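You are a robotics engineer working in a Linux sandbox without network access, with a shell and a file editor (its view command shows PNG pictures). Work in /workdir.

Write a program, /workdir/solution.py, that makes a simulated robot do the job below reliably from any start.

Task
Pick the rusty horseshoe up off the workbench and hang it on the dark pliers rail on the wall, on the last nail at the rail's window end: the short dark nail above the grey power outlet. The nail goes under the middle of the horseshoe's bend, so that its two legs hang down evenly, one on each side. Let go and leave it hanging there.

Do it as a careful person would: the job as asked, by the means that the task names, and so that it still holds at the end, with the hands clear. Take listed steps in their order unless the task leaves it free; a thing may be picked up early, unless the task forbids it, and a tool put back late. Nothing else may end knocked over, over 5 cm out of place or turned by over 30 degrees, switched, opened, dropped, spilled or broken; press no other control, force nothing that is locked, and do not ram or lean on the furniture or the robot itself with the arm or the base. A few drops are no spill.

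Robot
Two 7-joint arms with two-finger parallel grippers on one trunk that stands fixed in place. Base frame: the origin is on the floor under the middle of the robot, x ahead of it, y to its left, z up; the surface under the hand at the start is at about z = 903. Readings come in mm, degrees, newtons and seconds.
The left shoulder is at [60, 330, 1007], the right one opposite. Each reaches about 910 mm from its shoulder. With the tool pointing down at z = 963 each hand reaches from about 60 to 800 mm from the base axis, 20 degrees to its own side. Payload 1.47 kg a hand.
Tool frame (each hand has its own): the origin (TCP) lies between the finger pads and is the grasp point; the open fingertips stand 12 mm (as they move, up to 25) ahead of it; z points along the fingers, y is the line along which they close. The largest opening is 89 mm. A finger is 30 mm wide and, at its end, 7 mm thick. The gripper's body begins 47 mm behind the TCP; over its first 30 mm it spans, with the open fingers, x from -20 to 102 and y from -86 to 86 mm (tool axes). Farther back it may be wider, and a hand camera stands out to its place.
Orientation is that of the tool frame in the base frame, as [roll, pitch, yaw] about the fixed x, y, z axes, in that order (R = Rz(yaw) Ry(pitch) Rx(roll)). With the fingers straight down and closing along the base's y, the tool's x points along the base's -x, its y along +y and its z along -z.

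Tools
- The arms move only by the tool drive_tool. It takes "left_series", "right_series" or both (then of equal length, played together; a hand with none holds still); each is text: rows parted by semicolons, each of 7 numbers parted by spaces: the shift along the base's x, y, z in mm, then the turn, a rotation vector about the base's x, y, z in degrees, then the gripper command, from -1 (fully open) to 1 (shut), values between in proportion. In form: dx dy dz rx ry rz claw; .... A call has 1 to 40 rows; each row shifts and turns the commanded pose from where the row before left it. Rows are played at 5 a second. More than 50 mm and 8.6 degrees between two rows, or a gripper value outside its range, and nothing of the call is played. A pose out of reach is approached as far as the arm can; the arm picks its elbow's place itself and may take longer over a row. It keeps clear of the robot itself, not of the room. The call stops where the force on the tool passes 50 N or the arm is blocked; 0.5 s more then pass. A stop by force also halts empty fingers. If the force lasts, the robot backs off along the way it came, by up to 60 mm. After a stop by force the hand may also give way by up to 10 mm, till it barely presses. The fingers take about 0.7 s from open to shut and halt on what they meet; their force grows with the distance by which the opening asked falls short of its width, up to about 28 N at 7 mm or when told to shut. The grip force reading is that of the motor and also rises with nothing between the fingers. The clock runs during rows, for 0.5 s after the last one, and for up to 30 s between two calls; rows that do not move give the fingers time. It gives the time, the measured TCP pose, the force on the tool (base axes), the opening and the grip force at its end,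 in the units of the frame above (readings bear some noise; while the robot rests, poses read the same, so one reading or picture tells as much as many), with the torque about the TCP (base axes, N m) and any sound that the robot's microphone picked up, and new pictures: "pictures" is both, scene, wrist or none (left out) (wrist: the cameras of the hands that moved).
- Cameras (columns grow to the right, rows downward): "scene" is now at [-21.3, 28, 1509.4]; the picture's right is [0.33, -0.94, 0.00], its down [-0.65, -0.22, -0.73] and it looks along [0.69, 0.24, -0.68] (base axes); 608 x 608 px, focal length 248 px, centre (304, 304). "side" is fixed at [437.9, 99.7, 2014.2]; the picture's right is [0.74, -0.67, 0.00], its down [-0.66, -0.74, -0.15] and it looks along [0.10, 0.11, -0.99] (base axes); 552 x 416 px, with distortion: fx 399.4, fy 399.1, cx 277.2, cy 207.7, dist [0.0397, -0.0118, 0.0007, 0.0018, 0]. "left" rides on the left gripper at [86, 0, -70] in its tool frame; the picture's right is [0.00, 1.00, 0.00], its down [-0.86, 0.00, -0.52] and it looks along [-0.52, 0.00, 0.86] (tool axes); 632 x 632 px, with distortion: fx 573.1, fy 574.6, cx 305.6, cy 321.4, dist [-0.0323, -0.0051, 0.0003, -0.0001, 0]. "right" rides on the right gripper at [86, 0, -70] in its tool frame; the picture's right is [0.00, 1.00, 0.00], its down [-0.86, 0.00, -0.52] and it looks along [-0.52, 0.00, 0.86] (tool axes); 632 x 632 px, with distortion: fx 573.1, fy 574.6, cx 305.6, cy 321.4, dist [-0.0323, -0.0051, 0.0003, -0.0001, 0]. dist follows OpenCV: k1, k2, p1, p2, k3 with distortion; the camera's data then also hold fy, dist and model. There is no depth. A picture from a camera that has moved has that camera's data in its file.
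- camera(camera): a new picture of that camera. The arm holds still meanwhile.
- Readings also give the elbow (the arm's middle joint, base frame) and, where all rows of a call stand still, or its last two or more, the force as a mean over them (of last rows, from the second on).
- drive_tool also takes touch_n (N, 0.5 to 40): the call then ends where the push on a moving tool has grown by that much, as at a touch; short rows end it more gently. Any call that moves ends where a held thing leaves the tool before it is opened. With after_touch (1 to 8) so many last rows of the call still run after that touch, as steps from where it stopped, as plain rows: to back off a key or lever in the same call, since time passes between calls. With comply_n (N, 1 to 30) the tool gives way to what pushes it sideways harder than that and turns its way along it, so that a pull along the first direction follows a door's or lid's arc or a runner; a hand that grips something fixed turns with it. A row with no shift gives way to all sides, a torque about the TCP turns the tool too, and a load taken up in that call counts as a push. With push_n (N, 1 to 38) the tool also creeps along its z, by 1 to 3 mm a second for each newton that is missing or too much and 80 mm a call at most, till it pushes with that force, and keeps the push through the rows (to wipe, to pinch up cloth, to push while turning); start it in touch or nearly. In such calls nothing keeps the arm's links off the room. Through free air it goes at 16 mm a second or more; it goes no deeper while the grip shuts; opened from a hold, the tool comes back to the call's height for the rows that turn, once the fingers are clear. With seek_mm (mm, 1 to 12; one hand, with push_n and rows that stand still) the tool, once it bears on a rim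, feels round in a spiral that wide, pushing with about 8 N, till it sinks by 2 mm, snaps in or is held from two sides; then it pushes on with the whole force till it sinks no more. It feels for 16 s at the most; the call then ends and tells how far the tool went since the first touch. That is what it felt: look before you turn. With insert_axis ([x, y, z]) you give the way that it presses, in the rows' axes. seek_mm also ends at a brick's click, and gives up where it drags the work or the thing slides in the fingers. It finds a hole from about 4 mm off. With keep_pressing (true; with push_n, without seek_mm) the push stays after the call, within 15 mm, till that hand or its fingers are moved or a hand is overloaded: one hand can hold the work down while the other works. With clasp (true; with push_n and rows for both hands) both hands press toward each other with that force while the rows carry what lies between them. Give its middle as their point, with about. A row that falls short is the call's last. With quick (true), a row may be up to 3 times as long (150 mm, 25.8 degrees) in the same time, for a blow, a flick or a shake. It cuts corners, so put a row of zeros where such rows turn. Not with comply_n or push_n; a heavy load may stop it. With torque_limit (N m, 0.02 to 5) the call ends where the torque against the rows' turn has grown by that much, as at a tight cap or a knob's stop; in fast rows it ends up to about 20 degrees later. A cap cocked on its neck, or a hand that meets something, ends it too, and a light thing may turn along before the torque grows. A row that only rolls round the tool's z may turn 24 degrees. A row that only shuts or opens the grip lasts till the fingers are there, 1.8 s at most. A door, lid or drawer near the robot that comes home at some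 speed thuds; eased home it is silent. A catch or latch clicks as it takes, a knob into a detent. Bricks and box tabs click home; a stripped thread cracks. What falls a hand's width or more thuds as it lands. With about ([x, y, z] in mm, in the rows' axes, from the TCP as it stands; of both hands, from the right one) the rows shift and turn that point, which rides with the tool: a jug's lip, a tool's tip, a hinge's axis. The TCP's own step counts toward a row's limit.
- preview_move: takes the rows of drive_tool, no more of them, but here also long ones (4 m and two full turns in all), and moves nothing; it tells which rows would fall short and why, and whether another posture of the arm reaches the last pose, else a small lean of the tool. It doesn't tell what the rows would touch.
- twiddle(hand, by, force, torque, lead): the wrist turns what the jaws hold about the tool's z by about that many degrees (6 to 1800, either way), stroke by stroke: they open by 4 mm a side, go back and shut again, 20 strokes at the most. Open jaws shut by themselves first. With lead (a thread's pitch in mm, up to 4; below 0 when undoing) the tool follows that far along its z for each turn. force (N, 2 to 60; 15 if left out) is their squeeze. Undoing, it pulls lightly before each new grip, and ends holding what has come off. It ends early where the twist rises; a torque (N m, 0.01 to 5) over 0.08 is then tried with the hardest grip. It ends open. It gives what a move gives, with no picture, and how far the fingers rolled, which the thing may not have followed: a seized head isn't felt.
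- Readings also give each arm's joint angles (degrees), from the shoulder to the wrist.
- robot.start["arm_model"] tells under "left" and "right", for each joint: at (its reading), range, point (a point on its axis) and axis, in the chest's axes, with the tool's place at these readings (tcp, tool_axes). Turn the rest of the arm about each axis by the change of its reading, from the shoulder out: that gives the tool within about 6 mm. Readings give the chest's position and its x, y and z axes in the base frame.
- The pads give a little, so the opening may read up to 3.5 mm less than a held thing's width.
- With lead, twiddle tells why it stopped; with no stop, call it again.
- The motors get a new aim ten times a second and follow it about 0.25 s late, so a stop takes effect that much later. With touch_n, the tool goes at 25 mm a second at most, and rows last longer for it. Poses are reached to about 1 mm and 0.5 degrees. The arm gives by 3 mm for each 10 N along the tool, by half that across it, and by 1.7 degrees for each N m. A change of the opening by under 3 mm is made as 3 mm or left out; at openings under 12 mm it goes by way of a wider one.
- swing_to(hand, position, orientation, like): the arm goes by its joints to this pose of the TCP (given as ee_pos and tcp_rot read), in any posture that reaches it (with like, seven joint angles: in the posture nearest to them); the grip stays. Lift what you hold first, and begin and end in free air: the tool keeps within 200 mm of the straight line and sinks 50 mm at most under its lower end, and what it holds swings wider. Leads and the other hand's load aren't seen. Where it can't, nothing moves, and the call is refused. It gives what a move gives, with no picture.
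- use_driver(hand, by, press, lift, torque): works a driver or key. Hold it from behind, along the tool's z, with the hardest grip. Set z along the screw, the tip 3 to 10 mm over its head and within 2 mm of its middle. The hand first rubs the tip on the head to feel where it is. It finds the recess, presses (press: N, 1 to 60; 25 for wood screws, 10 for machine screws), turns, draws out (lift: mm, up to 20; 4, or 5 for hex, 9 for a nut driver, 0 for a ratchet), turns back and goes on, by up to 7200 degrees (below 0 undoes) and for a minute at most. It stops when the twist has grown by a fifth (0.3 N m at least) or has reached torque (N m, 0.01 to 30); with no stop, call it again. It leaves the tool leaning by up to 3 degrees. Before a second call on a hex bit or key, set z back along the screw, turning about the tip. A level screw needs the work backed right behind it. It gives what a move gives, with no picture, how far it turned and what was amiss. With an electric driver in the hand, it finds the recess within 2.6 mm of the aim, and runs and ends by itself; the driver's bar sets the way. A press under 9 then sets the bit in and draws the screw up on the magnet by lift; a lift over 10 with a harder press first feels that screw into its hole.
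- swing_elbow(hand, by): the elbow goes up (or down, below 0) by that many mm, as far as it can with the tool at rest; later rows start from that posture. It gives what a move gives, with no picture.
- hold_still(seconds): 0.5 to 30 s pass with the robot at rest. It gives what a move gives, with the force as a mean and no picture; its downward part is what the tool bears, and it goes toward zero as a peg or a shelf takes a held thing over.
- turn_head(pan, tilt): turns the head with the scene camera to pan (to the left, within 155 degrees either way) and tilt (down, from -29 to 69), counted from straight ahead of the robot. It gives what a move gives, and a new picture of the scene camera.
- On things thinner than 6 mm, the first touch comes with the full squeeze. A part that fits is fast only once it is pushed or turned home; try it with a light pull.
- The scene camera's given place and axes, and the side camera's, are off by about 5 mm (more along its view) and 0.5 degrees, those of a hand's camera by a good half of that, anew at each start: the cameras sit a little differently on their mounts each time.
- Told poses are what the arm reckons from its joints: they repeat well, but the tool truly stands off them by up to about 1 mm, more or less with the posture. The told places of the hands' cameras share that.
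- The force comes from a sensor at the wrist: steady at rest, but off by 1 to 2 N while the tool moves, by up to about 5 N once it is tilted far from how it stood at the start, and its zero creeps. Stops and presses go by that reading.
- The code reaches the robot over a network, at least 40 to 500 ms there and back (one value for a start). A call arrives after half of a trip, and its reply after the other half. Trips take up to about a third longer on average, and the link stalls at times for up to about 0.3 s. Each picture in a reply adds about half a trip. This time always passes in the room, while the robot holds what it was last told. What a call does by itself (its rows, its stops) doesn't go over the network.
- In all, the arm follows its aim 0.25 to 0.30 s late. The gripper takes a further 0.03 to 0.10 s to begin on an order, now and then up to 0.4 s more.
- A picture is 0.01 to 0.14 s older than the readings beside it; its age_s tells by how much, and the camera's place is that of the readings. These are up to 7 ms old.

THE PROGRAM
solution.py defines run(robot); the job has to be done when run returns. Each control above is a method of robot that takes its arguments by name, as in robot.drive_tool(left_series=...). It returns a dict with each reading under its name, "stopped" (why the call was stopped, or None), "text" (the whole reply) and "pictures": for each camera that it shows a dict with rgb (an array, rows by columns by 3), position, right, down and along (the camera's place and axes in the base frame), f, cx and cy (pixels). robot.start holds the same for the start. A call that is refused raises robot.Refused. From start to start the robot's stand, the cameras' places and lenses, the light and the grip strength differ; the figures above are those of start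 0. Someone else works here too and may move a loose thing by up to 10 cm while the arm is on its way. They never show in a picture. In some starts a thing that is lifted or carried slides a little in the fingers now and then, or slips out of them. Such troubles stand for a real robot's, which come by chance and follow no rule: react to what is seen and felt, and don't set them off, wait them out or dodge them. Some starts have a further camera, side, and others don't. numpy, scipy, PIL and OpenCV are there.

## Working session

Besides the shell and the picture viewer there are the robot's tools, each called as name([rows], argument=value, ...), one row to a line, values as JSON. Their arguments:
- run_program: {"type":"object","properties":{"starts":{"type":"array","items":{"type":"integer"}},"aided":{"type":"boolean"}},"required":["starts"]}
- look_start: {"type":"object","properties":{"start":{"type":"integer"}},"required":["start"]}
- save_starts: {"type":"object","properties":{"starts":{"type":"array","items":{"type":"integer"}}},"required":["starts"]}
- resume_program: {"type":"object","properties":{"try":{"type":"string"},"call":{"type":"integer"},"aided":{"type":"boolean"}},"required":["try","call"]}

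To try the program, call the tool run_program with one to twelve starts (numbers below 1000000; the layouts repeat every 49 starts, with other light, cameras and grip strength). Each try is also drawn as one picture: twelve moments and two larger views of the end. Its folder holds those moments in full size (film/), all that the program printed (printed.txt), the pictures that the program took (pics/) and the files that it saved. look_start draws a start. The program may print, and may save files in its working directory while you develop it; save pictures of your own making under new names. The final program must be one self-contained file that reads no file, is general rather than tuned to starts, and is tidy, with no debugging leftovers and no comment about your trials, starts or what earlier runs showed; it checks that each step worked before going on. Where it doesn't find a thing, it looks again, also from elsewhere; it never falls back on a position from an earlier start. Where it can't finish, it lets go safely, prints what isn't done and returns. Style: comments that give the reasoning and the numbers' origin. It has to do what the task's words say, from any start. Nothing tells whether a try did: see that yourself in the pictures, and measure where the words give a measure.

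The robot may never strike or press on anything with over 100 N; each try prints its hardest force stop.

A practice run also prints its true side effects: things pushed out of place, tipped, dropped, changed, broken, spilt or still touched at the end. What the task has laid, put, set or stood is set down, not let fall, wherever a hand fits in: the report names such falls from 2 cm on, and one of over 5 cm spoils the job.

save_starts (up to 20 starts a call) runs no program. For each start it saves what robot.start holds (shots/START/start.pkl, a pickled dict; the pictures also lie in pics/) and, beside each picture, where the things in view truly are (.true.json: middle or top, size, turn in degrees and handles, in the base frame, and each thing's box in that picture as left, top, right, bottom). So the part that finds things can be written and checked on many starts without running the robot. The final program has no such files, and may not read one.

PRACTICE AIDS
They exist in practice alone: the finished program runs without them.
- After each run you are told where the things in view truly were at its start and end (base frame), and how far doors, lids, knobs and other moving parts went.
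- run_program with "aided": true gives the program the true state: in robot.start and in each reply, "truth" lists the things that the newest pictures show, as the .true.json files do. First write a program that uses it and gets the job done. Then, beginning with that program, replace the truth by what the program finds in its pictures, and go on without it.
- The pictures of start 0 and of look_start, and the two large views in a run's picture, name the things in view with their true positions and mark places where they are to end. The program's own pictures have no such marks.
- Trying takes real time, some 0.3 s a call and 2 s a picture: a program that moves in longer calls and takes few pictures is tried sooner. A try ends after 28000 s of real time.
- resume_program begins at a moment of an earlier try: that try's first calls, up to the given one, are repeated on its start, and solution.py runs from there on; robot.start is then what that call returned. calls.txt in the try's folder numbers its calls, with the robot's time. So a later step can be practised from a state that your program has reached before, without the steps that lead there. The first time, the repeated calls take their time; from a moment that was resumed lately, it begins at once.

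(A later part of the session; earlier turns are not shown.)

look_start(start=4)

```text
time_s: 0.0
left_ee_pos: [322.7, 222.4, 1284.9]
left_tcp_rot: [180.0, 0.0, 180.0]
left_wrist_force: [0.0, 0.0, 0.0]
left_wrist_torque: [0.0, 0.0, 0.0]
left_opening: 88.8
left_gripper_force: 0.1
left_joint angles: [74.1, -26.5, -28.5, 81.6, -14.4, 121.3, -139.4]
left_elbow: [59.9, 423.0, 1290.2]
right_ee_pos: [310.1, -80.1, 1285.2]
right_tcp_rot: [-180.0, 0.0, -180.0]
right_wrist_force: [0.0, 0.0, 0.0]
right_wrist_torque: [0.0, 0.0, 0.0]
right_opening: 88.8
right_gripper_force: 0.0
right_joint angles: [40.3, -8.3, 3.8, 70.7, 0.6, 117.6, -135.7]
right_elbow: [65.2, -321.0, 1304.1]
chest position: [0.1, -0.3, 1006.9]
chest axes: [[1.0, -0.0002, 0.0], [0.0002, 1.0, 0.0], [0.0, 0.0, 1.0]]
head pan, tilt: [9.0, 36.6]
pictures: runs/003_start4/pics/000_scene.png, runs/003_start4/pics/000_right.png, runs/003_start4/pics/000_left.png, runs/003_start4/pics/000_side.png
```

```bash
cd /workdir; cat > dev/base.py <<'E'
import math, numpy as np, cv2
from scipy.spatial.transform import Rotation as Rot
def pose(r,hand='left'):
    return np.array(r[hand+'_ee_pos'],float), Rot.from_euler('xyz',r[hand+'_tcp_rot'],degrees=True).as_matrix()
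def rows_to(p0,R0,p1,R1,claw,step=40,turn=7.5):
    d=np.asarray(p1,float)-p0; rv=Rot.from_matrix(R1@R0.T).as_rotvec(degrees=True)
    n=max(1,math.ceil(max(np.linalg.norm(d)/step,np.linalg.norm(rv)/turn)))
    return [list(d/n)+list(rv/n)+[claw]]*n
def text(rows): return '; '.join(' '.join(f'{v:.3f}' for v in r) for r in rows)
class Arm:
    def __init__(s,robot,hand='left'):
        s.robot=robot; s.hand=hand; s.r=robot.start; s.claw=-1
    def go(s,p,R=None,step=40,turn=7.5,claw=None,**kw):
        p0,R0=pose(s.r,s.hand)
        if claw is not None: s.claw=claw
        rows=rows_to(p0,R0,p,R0 if R is None else R,s.claw,step,turn)
        for i in range(0,len(rows),40):
            s.r=s.robot.drive_tool(**{s.hand+'_series':text(rows[i:i+40])},**kw)
            if s.r['stopped']: print('stopped',s.r['stopped']); break
        p1,R1=pose(s.r,s.hand)
        print('go',np.round(p,1),'->',p1,'rot err',round(np.degrees(Rot.from_matrix(R1.T@(R0 if R is None else R)).magnitude()),2),s.r[s.hand+'_joint angles'],'F',s.r[s.hand+'_wrist_force'],s.r[s.hand+'_wrist_torque'],'open',s.r[s.hand+'_opening'],'t',s.r['time_s'])
        return s.r
CAM=np.array([86.,0,-70]); ALONG=np.array([-0.5176,0,0.8556]); DOWN=np.array([-0.8556,0,-0.5176]); RIGHT=np.array([0,1.,0])
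def cam_pose(eye,target,down):
    a=np.asarray(target,float)-eye; a/=np.linalg.norm(a)
    d=np.asarray(down,float); d=d-a*(d@a); d/=np.linalg.norm(d); r=np.cross(d,a)
    R=np.c_[r,d,a]@np.c_[RIGHT,DOWN,ALONG].T
    R=Rot.from_matrix(R).as_matrix()
    return np.asarray(eye,float)-R@CAM,R
E
cat dev/base.py > solution.py; cat >> solution.py <<'E'
def run(robot):
    a=Arm(robot); b=Arm(robot,'right')
    b.go([300,-300,1290])
    p,R=cam_pose([365,199,1200],[365,199,903],[0.5,0.866,0]); a.go(p,R); r=robot.camera(camera='left'); print(list(r), r['text'])
    p,R=cam_pose([365,199,1100],[365,199,903],[0.5,0.866,0]); a.go(p,R); robot.camera(camera='left')
    p,R=pose(a.r); a.go([400,250,1250],R)
    n=np.array([890,250,1215.])
    # tool level, camera on top
    R=np.array([[0,0,1.],[0,-1,0],[1,0,0]]).T.T
    R1=Rot.from_euler('y',-45,degrees=True).as_matrix()@Rot.from_euler('z',120,degrees=True).as_matrix()@np.diag([-1.,1,-1])
    a.go([500,250,1270],R1)
    for eye in ([560,250,1330],[700,250,1300],[720,330,1280],[720,170,1280],[760,250,1250]):
        p,R=cam_pose(np.array(eye,float),n-[0,0,10],[0,0,-1]); a.go(p,R); robot.camera(camera='left')
    print(robot.preview_move(left_series='50 0 0 0 0 0 -1; 300 0 0 0 0 0 -1'))
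    robot.turn_head(pan=10,tilt=20)
E
```

```text
(no output)
```

run_program(starts=[0], aided=true)

```text
start 0: the program ran to its end; ended at 28 s after 19 calls; force stops 0; side effects: none; picture: runs/004_start0/film.png
truly, at the start (base frame, mm): horseshoe middle [365.0, 199.0, 907.0], turned -90.0 degrees; pincers nail top [884.0, 250.0, 1215.0], turned -90.0 degrees; jar lid middle [558.0, -91.0, 999.0], turned -90.0 degrees; rivet box middle [344.0, 33.0, 922.0], turned -94.0 degrees; flashlight button middle [534.0, 106.0, 953.0], slid to -0.0 (shut 0.0, open 3.0); jar middle [558.0, -91.0, 953.0], turned -90.0 degrees; jar lid middle [638.0, -16.0, 974.0], turned -90.0 degrees; flashlight middle [526.0, 72.0, 927.0], turned -104.0 degrees; rubber glove middle [382.0, 400.0, 915.0]; jar middle [638.0, -16.0, 940.0], turned -90.0 degrees
truly, at the end (base frame, mm): horseshoe middle [365.0, 199.0, 907.0], turned -90.0 degrees; pincers nail top [884.0, 250.0, 1215.0], turned -90.0 degrees; work lamp middle [912.0, 165.0, 1209.0], turned -90.0 degrees; combination pliers middle [889.0, 407.0, 1175.0], turned 77.0 degrees; purple pliers jaw middle [889.0, 427.0, 1170.0], turned to 0.0 degrees (shut 0.0, open 28.0); slip-joint pliers middle [889.0, 492.0, 1173.0], turned 77.0 degrees; third grey pliers jaw middle [889.0, 512.0, 1170.0], turned to 0.0 degrees (shut 0.0, open 28.0); soccer ball middle [825.0, 461.0, 1001.0], turned -70.0 degrees; parts packet middle [936.0, 265.0, 1462.0], turned 90.0 degrees; screwdriver middle [915.0, 550.0, 1230.0], turned 90.0 degrees; bit holder middle [921.0, 450.0, 1426.0], turned -90.0 degrees; flat-nose pliers middle [890.0, 598.0, 1183.0], turned -75.0 degrees; second red pliers jaw middle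 [890.0, 616.0, 1182.0], turned to 0.2 degrees (shut 0.0, open 28.0); wooden dowel middle [688.0, 446.0, 909.0], turned -94.0 degrees; jar lid middle [638.0, -16.0, 974.0], turned -90.0 degrees; rubber glove middle [602.0, 429.0, 916.0]
truly, parts that move: flashlight button slides from 0 (shut) to 3 (open) mm: -0 at the start, -0 to -0 on the way, -0 at the end; purple pliers jaw turns from 0 (shut) to 28 (open) degrees: 0 at the start, 0 to 0 on the way, 0 at the end; third grey pliers jaw turns from 0 (shut) to 28 (open) degrees: 0 at the start, 0 to 0 on the way, 0 at the end; second red pliers jaw turns from 0 (shut) to 28 (open) degrees: 0.2 at the start, 0.2 to 0.2 on the way, 0.2 at the end
; no clear posture reaches the last pose from here)', 'truth': [{'name': 'horseshoe', 'centre': [365.0, 199.0, 907.0], 'size': [131.0, 132.0, 8.0], 'yaw': -90.0, 'tilt': 0, 'foot_top_z': [903.0, 911.0]}, {'name': 'pincers nail', 'top': [884.0, 250.0, 1215.0], 'size': [8.0, 23.0], 'yaw': -90.0}, {'name': 'work lamp', 'centre': [912.0, 165.0, 1209.0], 'size': [46.0, 34.0, 170.0], 'yaw': -90.0, 'tilt': 0, 'foot_top_z': [1124.0, 1294.0]}, {'name': 'combination pliers', 'centre': [889.0, 407.0, 1175.0], 'size': [190.0, 38.0, 10.0], 'yaw': 77.0, 'tilt': 90, 'foot_top_z': [1080.0, 1271.0]}, {'name': 'purple pliers jaw', 'centre': [889.0, 427.0, 1170.0], 'moves': 'turns', 'axis': [-1.0, 0.0, 0.0], 'pivot': [890.0, 415.0, 1228.0], 'now': 0.0, 'shut_open': [0.0, 28.0]}, {'name': 'slip-joint pliers', 'centre': [889.0, 492.0, 1173.0], 'size': [190.0, 38.0, 10.0], 'yaw': 77.0, 'tilt': 90, 'foot_top_z': [1078.0, 1269.0]}, {'name': 'third grey pliers jaw', 'centre': [889.0, 512.0, 1170.0], 'moves': 'turns', 'axis': [-1.0, 0.0, 0.0], 'pivot': [890.0, 500.0, 1228.0], 'now': 0.0, 'shut_open':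 [0.0, 28.0]}, {'name': 'soccer ball', 'centre': [825.0, 461.0, 1001.0], 'size': [196.0, 196.0, 196.0], 'yaw': -70.0, 'tilt': 0, 'foot_top_z': [903.0, 1099.0]}, {'name': 'parts packet', 'centre': [936.0, 265.0, 1462.0], 'size': [262.0, 190.0, 4.0], 'yaw': 90.0, 'tilt': 90, 'foot_top_z': [1332.0, 1593.0]}, {'name': 'screwdriver', 'centre': [915.0, 550.0, 1230.0], 'size': [190.0, 29.0, 34.0], 'yaw': 90.0, 'tilt': 90, 'foot_top_z': [1135.0, 1325.0]}, {'name': 'bit holder', 'centre': [921.0, 450.0, 1426.0], 'size': [150.0, 34.0, 52.0], 'yaw': -90.0, 'tilt': 0, 'foot_top_z': [1400.0, 1452.0]}, {'name': 'flat-nose pliers', 'centre': [890.0, 598.0, 1183.0], 'size': [190.0, 38.0, 10.0], 'yaw': -75.0, 'tilt': 90, 'foot_top_z': [1088.0, 1279.0]}, {'name': 'second red pliers jaw', 'centre': [890.0, 616.0, 1182.0], 'moves': 'turns', 'axis': [-1.0, 0.0, 0.0], 'pivot': [890.0, 605.0, 1228.0], 'now': 0.2, 'shut_open': [0.0, 28.0]}, {'name': 'wooden dowel', 'centre': [688.0, 446.0, 909.0], 'size': [483.0, 12.0, 14.0], 'yaw': -94.0, 'tilt': 30, 'foot_top_z': [900.0, 918.0]}, {'name': 'jar lid', 'centre': [638.0, -16.0, 974.0], 'size': [77.0, 77.0, 14.0], 'yaw': -90.0, 'tilt': 0, 'foot_top_z': [967.0, 981.0]}, {'name': 'rubber glove', 'centre': [602.0, 429.0, 916.0], 'corners': [[698.0, 550.0, 925.0], [618.0, 579.0, 917.0], [514.0, 310.0, 910.0], [617.0, 295.0, 916.0]], 'top_z': 936.0}], 'pictures': {}}
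```

```bash
cd /workdir; ls runs/004_start0 runs/004_start0/pics; cut -c1-330 runs/004_start0/printed.txt | head -60; cat runs/004_start0/calls.txt | cut -c1-150
```

```text
runs/004_start0:
calls.txt
film
film.png
pics
printed.txt
solution.py

runs/004_start0/pics:
000_left.json
000_left.png
000_right.json
000_right.png
000_scene.json
000_scene.png
000_side.json
000_side.png
003_left.json
003_left.png
006_left.json
006_left.png
011_left.json
011_left.png
014_left.json
014_left.png
016_left.json
016_left.png
019_left.json
019_left.png
021_left.json
021_left.png
023_scene.json
023_scene.png
go [ 300 -300 1290] -> [ 300.  -300.4 1289.5] rot err 0.1 [32.0, -28.3, -12.5, 85.5, -6.8, 122.1, -162.6] F [0.5, 0.0, 0.0] [0.0, 0.07, 0.0] open 88.8 t 2.3
go [ 383.7  231.3 1095.6] -> [ 384.2  232.2 1095.6] rot err 0.27 [46.5, -23.5, -39.2, 116.6, 14.6, 92.8, -109.5] F [-0.2, 0.6, -0.2] [-0.07, -0.05, 0.06] open 88.8 t 4.9
['stopped', 'text', 'taken', 'truth', 'pictures'] taken
go [383.7 231.3 995.6] -> [383.  230.6 995.8] rot err 0.4 [45.2, -22.2, -40.9, 131.6, 14.9, 77.9, -116.6] F [-0.6, 0.5, -0.2] [-0.05, -0.09, 0.1] open 88.8 t 6.8
go [ 400  250 1250] -> [ 400.   249.8 1250.4] rot err 0.22 [49.4, -8.8, -48.8, 79.0, 23.9, 119.6, -108.6] F [-0.5, 0.5, -0.3] [-0.07, -0.05, 0.08] open 88.8 t 9.4
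go [ 500  250 1270] -> [ 499.5  250.6 1269.9] rot err 0.53 [21.2, -32.4, -4.5, 116.4, -16.9, 53.1, -38.8] F [1.1, 0.0, 0.4] [-0.05, 0.17, -0.02] open 88.8 t 12.4
go [ 644.4  250.  1258.1] -> [ 645.2  249.  1258.2] rot err 0.17 [-19.3, 1.0, 35.8, 128.6, 20.6, -52.3, -16.8] F [2.9, 0.1, 0.9] [-0.09, 0.11, -0.03] open 88.8 t 15.5
go [ 776.7  250.  1219.9] -> [ 777.3  250.2 1219. ] rot err 0.31 [-11.1, 25.8, 31.5, 100.1, 23.8, -43.8, -33.0] F [2.2, 0.2, 1.2] [-0.09, 0.2, -0.07] open 88.8 t 17.5
go [ 795.2  294.6 1206.6] -> [ 794.8  292.8 1207.4] rot err 0.17 [-46.7, 48.9, 58.6, 90.6, -50.4, -33.0, 5.4] F [2.4, 0.5, 1.0] [-0.01, 0.15, -0.23] open 88.8 t 20.2
go [ 795.2  205.4 1206.6] -> [ 794.9  205.  1206.8] rot err 0.59 [19.3, 56.7, 23.4, 45.0, 55.0, -63.2, -74.5] F [2.8, -0.4, 1.4] [-0.19, 0.18, 0.16] open 88.8 t 23.1
go [ 846.4  250.  1180.6] -> [ 846.9  250.8 1179.6] rot err 0.41 [-5.1, 46.7, 26.9, 78.5, 12.3, -48.7, -30.2] F [2.5, 0.4, 0.9] [-0.1, 0.12, -0.08] open 88.8 t 25.4
{'stopped': None, 'text': 'left hand would fall short: row 2 (row 2: the arm is stretched; short by 274.0 mm and 0.0 degrees; no clear posture reaches the last pose from here)', 'left hand would fall short': 'row 2 (row 2: the arm is stretched; short by 274.0 mm and 0.0 degrees; no clear posture reaches the last pose from here)'
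1 2.3 s drive_tool
2 4.9 s drive_tool
3 5.2 s camera
4 6.8 s drive_tool
5 7.1 s camera
6 9.4 s drive_tool
7 12.4 s drive_tool
8 15.5 s drive_tool
9 15.8 s camera
10 17.5 s drive_tool
11 17.7 s camera
12 20.2 s drive_tool
13 20.5 s camera
14 23.1 s drive_tool
15 23.4 s camera
16 25.4 s drive_tool
17 25.6 s camera
18 26.0 s preview_move
19 27.6 s turn_head
```

```bash
cd /workdir; cat > dev/mont.py <<'E'
import sys
from PIL import Image
out,cols,size=sys.argv[1],int(sys.argv[2]),int(sys.argv[3]); fs=sys.argv[4:]
rows=-(-len(fs)//cols); W=Image.new('RGB',(cols*size,rows*size))
for i,f in enumerate(fs):
    im=Image.open(f).convert('RGB'); k=size/max(im.size); W.paste(im.resize((int(im.size[0]*k),int(im.size[1]*k)),Image.LANCZOS),((i%cols)*size,(i//cols)*size))
W.save(out)
E
P=runs/004_start0/pics; python3 dev/mont.py dev/m.png 3 632 $P/003_left.png $P/006_left.png $P/011_left.png $P/014_left.png $P/016_left.png $P/021_left.png
```

```text
(no output)
```

View /workdir/dev/m.png

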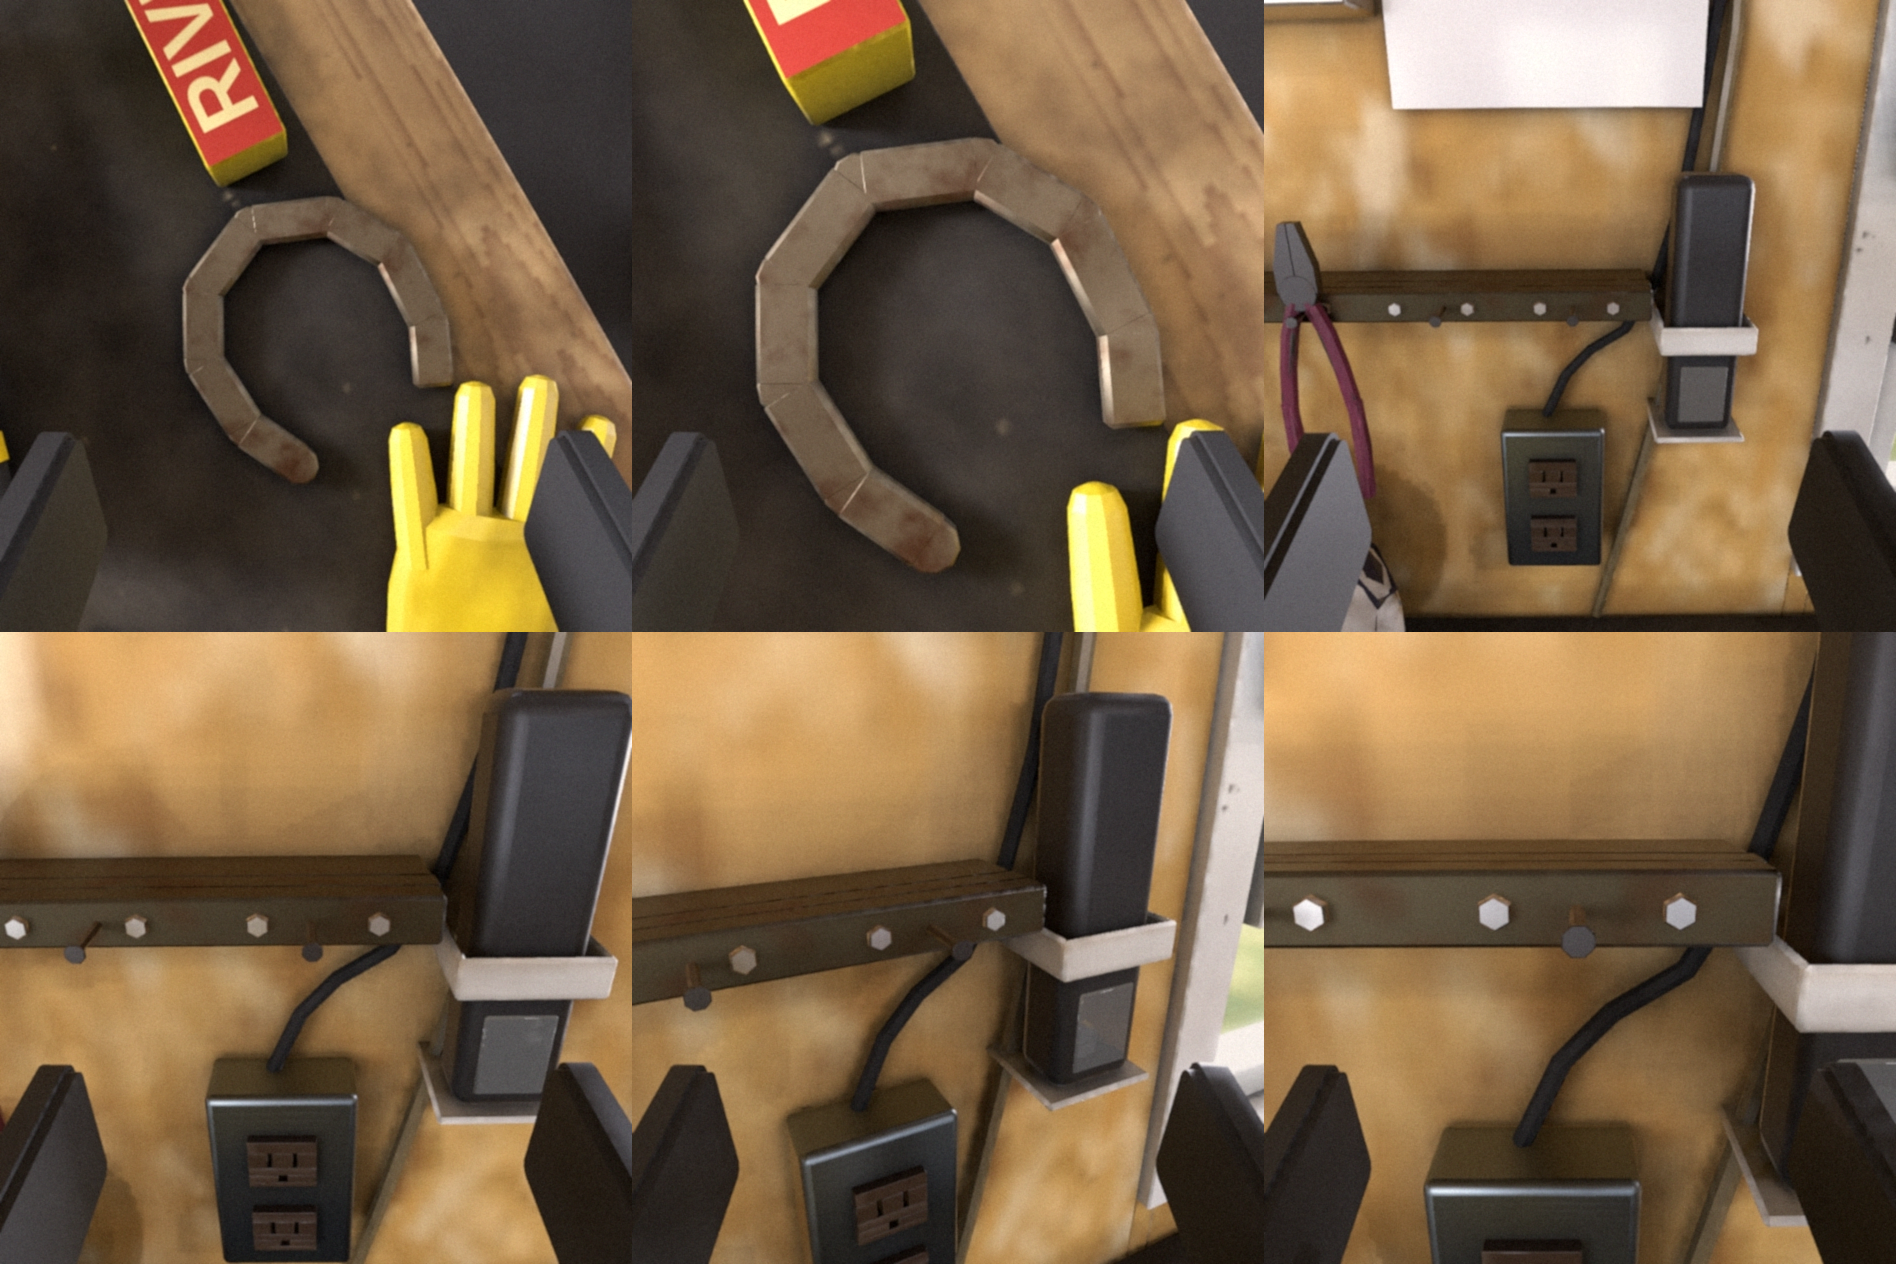

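```bash
cd /workdir; cat > dev/cam.py <<'E'
import json, numpy as np, cv2
from PIL import Image
def load(path):
    d=json.load(open(path.replace('.png','')+'.json')); d['rgb']=np.array(Image.open(path.replace('.png','')+'.png').convert('RGB')); return d
def KD(c):
    return np.array([[c['f'],0,c['cx']],[0,c.get('fy',c['f']),c['cy']],[0,0,1.]]), np.array(c.get('dist',[0]*5),float)
def axes(c): return np.array([c['right'],c['down'],c['along']],float)
def proj(c,P):
    P=np.asarray(P,float); q=(P-c['position'])@axes(c).T; x=q[...,0]/q[...,2]; y=q[...,1]/q[...,2]
    k1,k2,p1,p2,k3=c.get('dist',[0]*5); r2=x*x+y*y; g=1+r2*(k1+r2*(k2+r2*k3))
    return np.stack([c['cx']+c['f']*(x*g+2*p1*x*y+p2*(r2+2*x*x)), c['cy']+c.get('fy',c['f'])*(y*g+p1*(r2+2*y*y)+2*p2*x*y)],-1)
def ray(c,uv):
    K,D=KD(c); n=cv2.undistortPoints(np.array(uv,float).reshape(-1,1,2),K,D).reshape(-1,2); d=np.c_[n,np.ones(len(n))]@axes(c); return (d/np.linalg.norm(d,axis=1,keepdims=True)).squeeze()
def tri(obs):
    A=np.zeros((3,3)); b=np.zeros(3)
    for c,uv in obs:
        d=ray(c,uv); M=np.eye(3)-np.outer(d,d); A+=M; b+=M@c['position']
    P=np.linalg.solve(A,b); return P.round(1),[ (proj(c,P)-uv).round(1).tolist() for c,uv in obs]
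def rect(c,o,ex,ey,w,h,s):
    u,v=np.meshgrid((np.arange(w)-w/2)*s,(np.arange(h)-h/2)*s); P=np.asarray(o,float)+u[...,None]*np.array(ex,float)+v[...,None]*np.array(ey,float)
    m=proj(c,P).astype(np.float32); return cv2.remap(c['rgb'],m[...,0],m[...,1],cv2.INTER_CUBIC)
E
cat > dev/t1.py <<'E'
import sys; sys.path.insert(0,'dev')
from cam import *
P='runs/004_start0/pics/'
a,b,c,d=[load(P+n+'_left') for n in ('011','014','016','021')]
o=lambda x,y,i:(x-632*(i%3),y-632*(i//3))
print('nail',tri([(a,o(1572,321,2)),(b,o(312,952,3)),(c,o(962,950,4)),(d,o(1578,941,5))]))
print('nail2',tri([(a,o(1435,321,2)),(b,o(75,954,3)),(c,o(697,998,4))]))
print('bolt1',tri([(a,o(1613,309,2)),(b,o(379,924,3)),(c,o(994,919,4)),(d,o(1681,913,5))]))
print('bolt2',tri([(a,o(1540,309,2)),(b,o(257,925,3)),(c,o(880,938,4)),(d,o(1494,913,5))]))
print('bolt3',tri([(a,o(1467,309,2)),(b,o(135,927,3)),(c,o(742,961,4)),(d,o(1308,914,5))]))
print('rail end top',tri([(b,o(444,896,3)),(c,o(1045,886,4)),(d,o(1779,870,5))]))
print('rail end bot',tri([(b,o(441,943,3)),(c,o(1043,931,4)),(d,o(1777,944,5))]))
print('rail back',tri([(b,o(419,856,3)),(c,o(979,859,4)),(d,o(1723,840,5))]))
print('holder tl',tri([(a,o(1663,328,2)),(b,o(460,958,3)),(c,o(1067,938,4)),(d,o(1806,964,5))]))
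print('holder bl',tri([(a,o(1662,354,2)),(b,o(456,1000,3)),(c,o(1064,981,4)),(d,o(1798,1032,5))]))
print('shelf l',tri([(a,o(1655,440,2)),(b,o(440,1120,3)),(c,o(1053,1106,4)),(d,o(1768,1222,5))]))
print('outlet tl',tri([(a,o(1502,429,2)),(b,o(207,1097,3)),(c,o(803,1160,4)),(d,o(1426,1183,5))]))
print('outlet tr',tri([(a,o(1605,429,2)),(b,o(357,1096,3)),(c,o(957,1112,4)),(d,o(1641,1183,5))]))
print('outlet bl',tri([(a,o(1508,564,2)),(b,o(224,1260,3))]))
h=load(P+'006_left'); im=rect(h,[365,199,911],[-1,0,0],[0,1,0],900,900,1/6)
for k in range(-70,71,10):
    for j in range(-70,71,10): cv2.drawMarker(im,(450+k*6,450+j*6),(0,255,255),cv2.MARKER_CROSS,5 if k*j else 11)
Image.fromarray(im).save('dev/z.png')
E
python3 dev/t1.py
```

```text
nail (array([ 871.5,  247.7, 1213.4]), [[0.3, 0.2], [-0.5, -0.1], [0.1, -0.8], [-0.3, 0.8]])
nail2 (array([ 872.6,  327.8, 1212.7]), [[0.1, 0.9], [-0.4, -0.7], [0.2, -1.0]])
bolt1 (array([ 894.2,  222.5, 1213.2]), [[0.1, -0.5], [0.1, 0.6], [0.0, -0.1], [-0.3, 0.5]])
bolt2 (array([ 893.9,  267.6, 1213.2]), [[-0.1, -0.2], [-0.0, 0.5], [-0.0, -0.7], [0.2, 0.8]])
bolt3 (array([ 894. ,  313. , 1212.9]), [[-0.4, 0.3], [-0.2, -0.3], [0.6, -1.1], [0.6, 1.0]])
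rail end top (array([ 896.1,  199.2, 1223.2]), [[-0.0, 1.0], [-0.1, -1.6], [-0.1, 1.0]])
rail end bot (array([ 896.8,  197.8, 1204.2]), [[1.0, 0.1], [0.5, -1.1], [-2.6, 1.3]])
rail back (array([ 947.9,  199.4, 1222.9]), [[-0.7, -0.4], [0.2, -0.4], [0.7, 1.0]])
holder tl (array([ 888.7,  192.3, 1202.3]), [[-0.6, 0.1], [0.8, -0.7], [-0.4, 0.8], [1.3, -0.4]])
holder bl (array([ 888.7,  191.9, 1184.3]), [[-0.6, 1.0], [0.4, -0.8], [-0.1, -0.5], [1.0, -0.6]])
shelf l (array([ 888.1,  192.5, 1123.6]), [[0.7, -0.7], [-0.9, 0.7], [-0.5, -0.1], [0.4, 0.9]])
outlet tl (array([ 915.3,  298.1, 1113.7]), [[-0.1, 1.7], [-0.8, 0.3], [0.8, -4.3], [-0.7, 0.8]])
outlet tr (array([ 916.9,  225.2, 1112.9]), [[-1.1, 1.5], [0.3, 0.0], [0.3, -2.8], [0.5, 0.3]])
outlet bl (array([915.7, 298.7, 991.6]), [[0.4, 0.1], [-0.6, -0.1]])
```

View /workdir/dev/z.png

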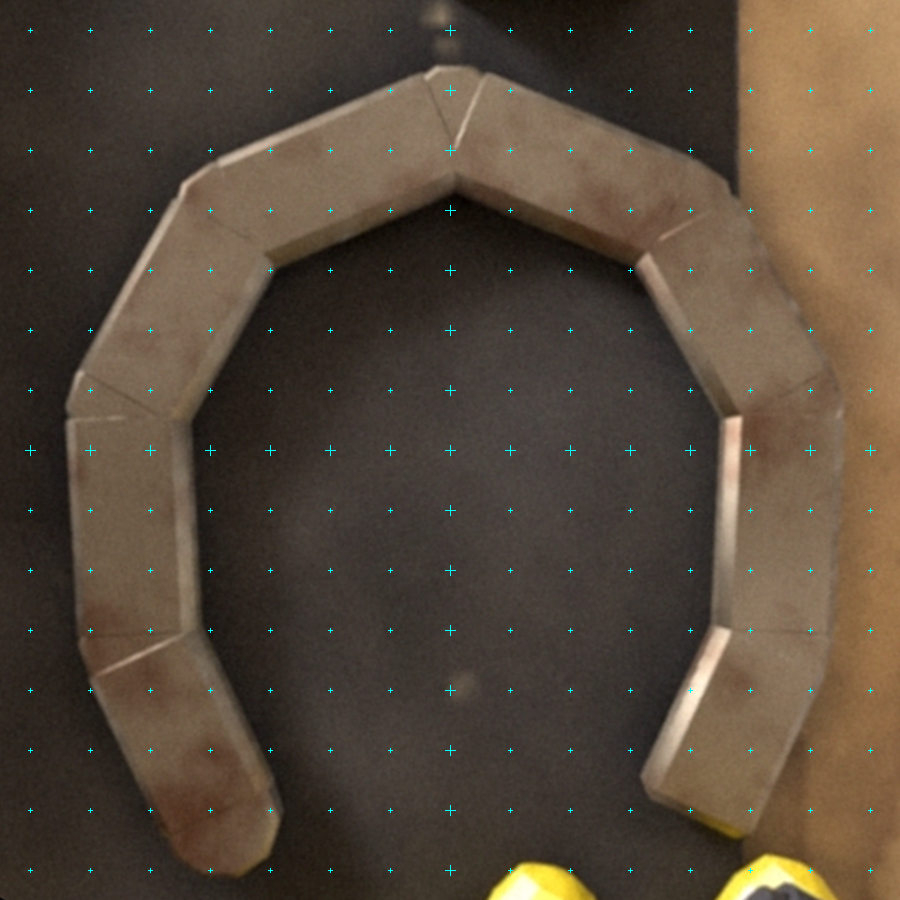

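```bash
cd /workdir; cat dev/base.py > solution.py; cat >> solution.py <<'E'
def thing(r,name):
    return next((t for t in r['truth'] if t['name']==name),None)
def claw_for(mm): return 1-2*mm/88.8
def run(robot):
    a=Arm(robot)
    h=thing(robot.start,'horseshoe'); nail=np.array(thing(robot.start,'pincers nail')['top'])
    c=np.array(h['centre']); y=math.radians(h['yaw'])
    w=np.array([math.cos(y),math.sin(y),0]); n=np.array([0,0,1.]); u=np.cross(w,n); H=np.c_[u,w,n]
    G=np.array([[0.515,0.857,0],[0.857,-0.515,0],[0,0,-1]]).T; G=Rot.from_matrix(G).as_matrix()
    g=np.array([-45.7,23.4,0])
    R=H@G; p=c+H@g
    a.go(p+[0,0,150],R,claw=claw_for(44)); robot.camera(camera='left')
    a.go(p+[0,0,45],R); robot.camera(camera='left')
    r=a.go(p+[0,0,10],R,step=4,touch_n=3); print(r['text'])
    pt,_=pose(a.r)
    a.go(pt+[0,0,2.5],R); robot.camera(camera='left')
    pt,_=pose(a.r)
    a.claw=1; a.r=robot.drive_tool(left_series=text([[0]*6+[1]]*3)); print(a.r['text']); robot.camera(camera='left')
    pg,Rg=pose(a.r)
    a.go(pg+[0,0,60],step=10); a.r=robot.hold_still(seconds=0.5); print(a.r['text']); r=robot.camera(camera='left'); print(thing(r,'horseshoe'))
    Hh=np.array([[0,-1,0],[0,0,1],[-1,0,0.]]).T
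    Rh=Hh@H.T@Rg
    off=Hh@H.T@(pg-(c+H@[0,41.8,0]))
    seat=np.array([881,nail[1],nail[2]])+off
    a.go([480,seat[1],1120],step=25)
    a.go([700,seat[1],seat[2]+12],Rh,step=20,turn=5); r=robot.camera(camera='left'); print(thing(r,'horseshoe'))
    a.go(seat+[-50,0,12],Rh,step=20); r=robot.camera(camera='left'); print(thing(r,'horseshoe')); robot.turn_head(pan=10,tilt=20)
    a.go(seat+[0,0,12],Rh,step=4,touch_n=3); r=robot.camera(camera='left'); print(thing(r,'horseshoe'))
    a.go(seat+[0,0,-6],Rh,step=1,touch_n=2.5); print(a.r['text']); r=robot.camera(camera='left'); print(thing(r,'horseshoe'))
    a.claw=claw_for(32); a.r=robot.drive_tool(left_series=text([[0]*6+[a.claw]]*3)); r=robot.camera(camera='left'); print(thing(r,'horseshoe'))
    p,_=pose(a.r); a.go(p+[-40,0,0],step=6); r=robot.camera(camera='left'); print(thing(r,'horseshoe'))
    a.go(p+[-130,-20,20],step=20,claw=-1); r=robot.camera(camera='left'); print(thing(r,'horseshoe'))
E
```

```text
(no output)
```

run_program(starts=[0], aided=true)

```text
start 0: the program ran to its end; ended at 43 s after 28 calls; force stops 0; side effects: none; picture: runs/005_start0/film.png
truly, at the start (base frame, mm): horseshoe middle [365.0, 199.0, 907.0], turned -90.0 degrees; pincers nail top [884.0, 250.0, 1215.0], turned -90.0 degrees; jar lid middle [558.0, -91.0, 999.0], turned -90.0 degrees; rivet box middle [344.0, 33.0, 922.0], turned -94.0 degrees; flashlight button middle [534.0, 106.0, 953.0], slid to -0.0 (shut 0.0, open 3.0); jar middle [558.0, -91.0, 953.0], turned -90.0 degrees; jar lid middle [638.0, -16.0, 974.0], turned -90.0 degrees; flashlight middle [526.0, 72.0, 927.0], turned -104.0 degrees; rubber glove middle [382.0, 400.0, 915.0]; jar middle [638.0, -16.0, 940.0], turned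 -90.0 degrees
truly, at the end (base frame, mm): horseshoe middle [882.0, 250.0, 1171.0], turned -36.0 degrees; pincers nail top [884.0, 250.0, 1215.0], turned -90.0 degrees; combination pliers middle [889.0, 407.0, 1175.0], turned 77.0 degrees; work lamp middle [912.0, 165.0, 1209.0], turned -90.0 degrees; purple pliers jaw middle [889.0, 427.0, 1170.0], turned to 0.0 degrees (shut 0.0, open 28.0); slip-joint pliers middle [889.0, 492.0, 1173.0], turned 77.0 degrees; third grey pliers jaw middle [889.0, 512.0, 1170.0], turned to 0.0 degrees (shut 0.0, open 28.0); soccer ball middle [825.0, 461.0, 1001.0], turned -70.0 degrees; parts packet middle [936.0, 265.0, 1462.0], turned 90.0 degrees; bit holder middle [921.0, 450.0, 1426.0], turned -90.0 degrees; screwdriver middle [915.0, 550.0, 1230.0], turned 90.0 degrees; jar lid middle [558.0, -91.0, 999.0], turned -90.0 degrees; wooden dowel middle [688.0, 446.0, 909.0], turned -94.0 degrees; flat-nose pliers middle [890.0, 598.0, 1183.0], turned -75.0 degrees; rubber glove middle [602.0, 429.0, 916.0]; flashlight button middle [534.0, 106.0, 953.0], slid to -0.0 (shut 0.0, open 3.0)
truly, parts that move: flashlight button slides from 0 (shut) to 3 (open) mm: -0 at the start, -0 to -0 on the way, -0 at the end; purple pliers jaw turns from 0 (shut) to 28 (open) degrees: 0 at the start, 0 to 0 on the way, 0 at the end; third grey pliers jaw turns from 0 (shut) to 28 (open) degrees: 0 at the start, 0 to 0 on the way, 0 at the end; second red pliers jaw turns from 0 (shut) to 28 (open) degrees: 0.2 at the start, 0.2 to 0.2 on the way, 0.2 at the end
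9.2] -> [ 857.7  295.2 1208.8] rot err 0.29 [160.1, -45.3, -126.9, 73.4, 36.1, -33.7, -99.0] F [1.6, 0.0, -1.8] [0.01, 0.27, -0.13] open 20.0 t 31.1
{'name': 'horseshoe', 'centre': [883.0, 249.0, 1183.0], 'size': [131.0, 132.0, 8.0], 'yaw': -86.0, 'tilt': 90, 'foot_top_z': [1115.0, 1250.0]}
stopped stopped in row 15 (left hand): the force on the tool changed by as much as was asked; the commanded pose now lies on the row's line, as far along as the tool got
go [ 858.3  295.9 1191.2] -> [ 857.1  296.  1197.5] rot err 0.39 [159.2, -46.6, -125.7, 74.9, 33.4, -35.8, -97.5] F [2.3, 0.7, 0.1] [-0.08, 0.18, -0.04] open 20.0 t 35.2
time_s: 35.2
left_ee_pos: [857.1, 296.0, 1197.5]
left_tcp_rot: [-89.9, -59.2, -89.5]
left_wrist_force: [2.3, 0.7, 0.1]
left_wrist_torque: [-0.08, 0.18, -0.04]
left_opening: 20.0
left_gripper_force: 28.3
left_joint angles: [159.2, -46.6, -125.7, 74.9, 33.4, -35.8, -97.5]
left_elbow: [294.1, 373.0, 1186.0]
right_ee_pos: [391.3, -19.9, 1284.5]
right_tcp_rot: [-180.0, 0.0, -180.0]
right_wrist_force: [0.2, 0.1, 0.1]
right_wrist_torque: [-0.02, 0.03, 0.0]
right_opening: 88.8
right_gripper_force: 0.0
right_joint angles: [42.6, 20.3, 1.1, 32.8, -0.5, 127.0, -136.7]
right_elbow: [170.0, -227.0, 1264.1]
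left joints allow a turn about the tool's z of: [110.0, -360.0]
chest position: [-0.0, -0.0, 1006.9]
chest axes: [[1.0, 0.0, 0.0], [0.0, 1.0, 0.0], [0.0, 0.0, 1.0]]
head pan, tilt: [10.1, 19.9]
stopped in row 15 (left hand): the force on the tool changed by as much as was asked; the commanded pose now lies on the row's line, as far along as the tool got
{'name': 'horseshoe', 'centre': [883.0, 250.0, 1172.0], 'size': [131.0, 132.0, 8.0], 'yaw': -91.0, 'tilt': 90, 'foot_top_z': [1104.0, 1239.0]}
{'name': 'horseshoe', 'centre': [882.0, 250.0, 1171.0], 'size': [131.0, 132.0, 8.0], 'yaw': -36.0, 'tilt': 90, 'foot_top_z': [1105.0, 1237.0]}
go [ 818.3  296.4 1196.7] -> [ 818.   295.9 1196.7] rot err 0.52 [150.5, -41.4, -119.6, 89.1, 30.3, -41.0, -92.6] F [2.6, -0.3, 0.9] [-0.09, 0.18, 0.02] open 31.6 t 40.6
{'name': 'horseshoe', 'centre': [882.0, 250.0, 1171.0], 'size': [131.0, 132.0, 8.0], 'yaw': -36.0, 'tilt': 90, 'foot_top_z': [1105.0, 1237.0]}
go [ 728.3  276.4 1216.7] -> [ 728.3  276.8 1216.9] rot err 0.0 [134.5, -26.8, -106.9, 111.1, 33.3, -46.7, -83.7] F [2.8, 0.2, 1.0] [-0.1, 0.19, -0.04] open 88.8 t 42.7
{'name': 'horseshoe', 'centre': [882.0, 250.0, 1171.0], 'size': [131.0, 132.0, 8.0], 'yaw': -36.0, 'tilt': 90, 'foot_top_z': [1105.0, 1237.0]}
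```

```bash
cd /workdir; grep -E "^go|name|stopped|left_wrist|left_open|left_gripper" runs/005_start0/printed.txt | cut -c1-230 | head -40; P=runs/005_start0/pics; ls $P/*.png | xargs -n1 basename | tr '\n' ' '; python3 dev/mont.py dev/m.png 4 470 $(ls $P/*_left.png | tail -n +2)
```

```text
go [ 410.7  175.6 1057. ] -> [ 411.6  175.9 1057.2] rot err 0.22 [47.1, -20.1, -19.6, 121.0, -6.8, 77.9, -91.0] F [0.3, -0.2, -0.2] [0.03, 0.05, -0.01] open 44.4 t 2.5
go [410.7 175.6 952. ] -> [410.2 175.5 952.7] rot err 0.25 [46.1, -16.6, -20.8, 135.4, -6.6, 60.6, -91.6] F [0.1, -0.2, 0.3] [0.03, 0.0, -0.01] open 44.4 t 4.2
stopped stopped in row 8 (left hand): the force on the tool changed by as much as was asked; the commanded pose now lies on the row's line, as far along as the tool got
go [410.7 175.6 917. ] -> [411.2 175.3 927. ] rot err 0.22 [45.9, -14.5, -21.2, 138.0, -6.2, 55.9, -92.1] F [-0.8, 0.2, 1.3] [0.01, -0.04, 0.0] open 44.0 t 7.1
left_wrist_force: [-0.8, 0.2, 1.3]
left_wrist_torque: [0.01, -0.04, 0.0]
left_opening: 44.0
left_gripper_force: 0.0
stopped in row 8 (left hand): the force on the tool changed by as much as was asked; the commanded pose now lies on the row's line, as far along as the tool got
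go [411.2 175.3 929.5] -> [410.6 175.3 929.3] rot err 0.36 [45.8, -15.1, -20.9, 138.2, -6.8, 55.9, -91.6] F [0.0, -0.3, 0.0] [0.05, 0.0, 0.0] open 44.4 t 8.1
left_wrist_force: [0.8, -1.0, 0.4]
left_wrist_torque: [0.01, 0.0, -0.01]
left_opening: 20.0
left_gripper_force: 27.6
go [410.9 175.  989.7] -> [410.7 175.4 989.2] rot err 0.32 [45.4, -18.9, -19.3, 131.4, -7.1, 66.2, -91.1] F [0.2, 0.2, -3.0] [-0.08, -0.12, -0.01] open 20.0 t 12.7
left_wrist_force: [0.0, 0.0, -3.1]
left_wrist_torque: [-0.05, -0.14, -0.01]
left_opening: 20.0
left_gripper_force: 28.2
{'name': 'horseshoe', 'centre': [364.0, 201.0, 966.0], 'size': [131.0, 132.0, 8.0], 'yaw': -92.0, 'tilt': 0, 'foot_top_z': [962.0, 970.0]}
go [ 480.   295.9 1120. ] -> [ 480.9  296.6 1120.2] rot err 0.37 [39.5, -12.1, -30.4, 102.7, -6.1, 87.6, -111.2] F [0.1, 0.0, -2.8] [-0.07, -0.11, 0.01] open 20.0 t 16.7
go [ 700.   295.9 1209.2] -> [ 700.4  296.2 1209.8] rot err 0.34 [120.6, -23.7, -97.7, 120.0, 29.3, -46.2, -77.5] F [2.6, 0.1, -2.1] [0.04, 0.26, -0.04] open 20.0 t 22.5
{'name': 'horseshoe', 'centre': [727.0, 251.0, 1183.0], 'size': [131.0, 132.0, 8.0], 'yaw': -97.0, 'tilt': 90, 'foot_top_z': [1115.0, 1251.0]}
go [ 808.3  295.9 1209.2] -> [ 808.3  295.8 1210.5] rot err 0.24 [149.0, -38.5, -119.0, 90.8, 32.3, -40.3, -92.1] F [2.5, 0.1, -2.0] [0.03, 0.28, -0.04] open 20.0 t 25.7
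{'name': 'horseshoe', 'centre': [836.0, 250.0, 1184.0], 'size': [131.0, 132.0, 8.0], 'yaw': -112.0, 'tilt': 91, 'foot_top_z': [1117.0, 1252.0]}
go [ 858.3  295.9 1209.2] -> [ 857.7  295.2 1208.8] rot err 0.29 [160.1, -45.3, -126.9, 73.4, 36.1, -33.7, -99.0] F [1.6, 0.0, -1.8] [0.01, 0.27, -0.13] open 20.0 t 31.1
{'name': 'horseshoe', 'centre': [883.0, 249.0, 1183.0], 'size': [131.0, 132.0, 8.0], 'yaw': -86.0, 'tilt': 90, 'foot_top_z': [1115.0, 1250.0]}
stopped stopped in row 15 (left hand): the force on the tool changed by as much as was asked; the commanded pose now lies on the row's line, as far along as the tool got
go [ 858.3  295.9 1191.2] -> [ 857.1  296.  1197.5] rot err 0.39 [159.2, -46.6, -125.7, 74.9, 33.4, -35.8, -97.5] F [2.3, 0.7, 0.1] [-0.08, 0.18, -0.04] open 20.0 t 35.2
left_wrist_force: [2.3, 0.7, 0.1]
left_wrist_torque: [-0.08, 0.18, -0.04]
left_opening: 20.0
left_gripper_force: 28.3
stopped in row 15 (left hand): the force on the tool changed by as much as was asked; the commanded pose now lies on the row's line, as far along as the tool got
{'name': 'horseshoe', 'centre': [883.0, 250.0, 1172.0], 'size': [131.0, 132.0, 8.0], 'yaw': -91.0, 'tilt': 90, 'foot_top_z': [1104.0, 1239.0]}
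{'name': 'horseshoe', 'centre': [882.0, 250.0, 1171.0], 'size': [131.0, 132.0, 8.0], 'yaw': -36.0, 'tilt': 90, 'foot_top_z': [1105.0, 1237.0]}
go [ 818.3  296.4 1196.7] -> [ 818.   295.9 1196.7] rot err 0.52 [150.5, -41.4, -119.6, 89.1, 30.3, -41.0, -92.6] F [2.6, -0.3, 0.9] [-0.09, 0.18, 0.02] open 31.6 t 40.6
{'name': 'horseshoe', 'centre': [882.0, 250.0, 1171.0], 'size': [131.0, 132.0, 8.0], 'yaw': -36.0, 'tilt': 90, 'foot_top_z': [1105.0, 1237.0]}
go [ 728.3  276.4 1216.7] -> [ 728.3  276.8 1216.9] rot err 0.0 [134.5, -26.8, -106.9, 111.1, 33.3, -46.7, -83.7] F [2.8, 0.2, 1.0] [-0.1, 0.19, -0.04] open 88.8 t 42.7
{'name': 'horseshoe', 'centre': [882.0, 250.0, 1171.0], 'size': [131.0, 132.0, 8.0], 'yaw': -36.0, 'tilt': 90, 'foot_top_z': [1105.0, 1237.0]}
000_left.png 000_right.png 000_scene.png 000_side.png 002_left.png 004_left.png 008_left.png 010_left.png 014_left.png 018_left.png 020_left.png 021_scene.png 023_left.png 026_left.png 028_left.png 031_left.png 033_left.png 
```

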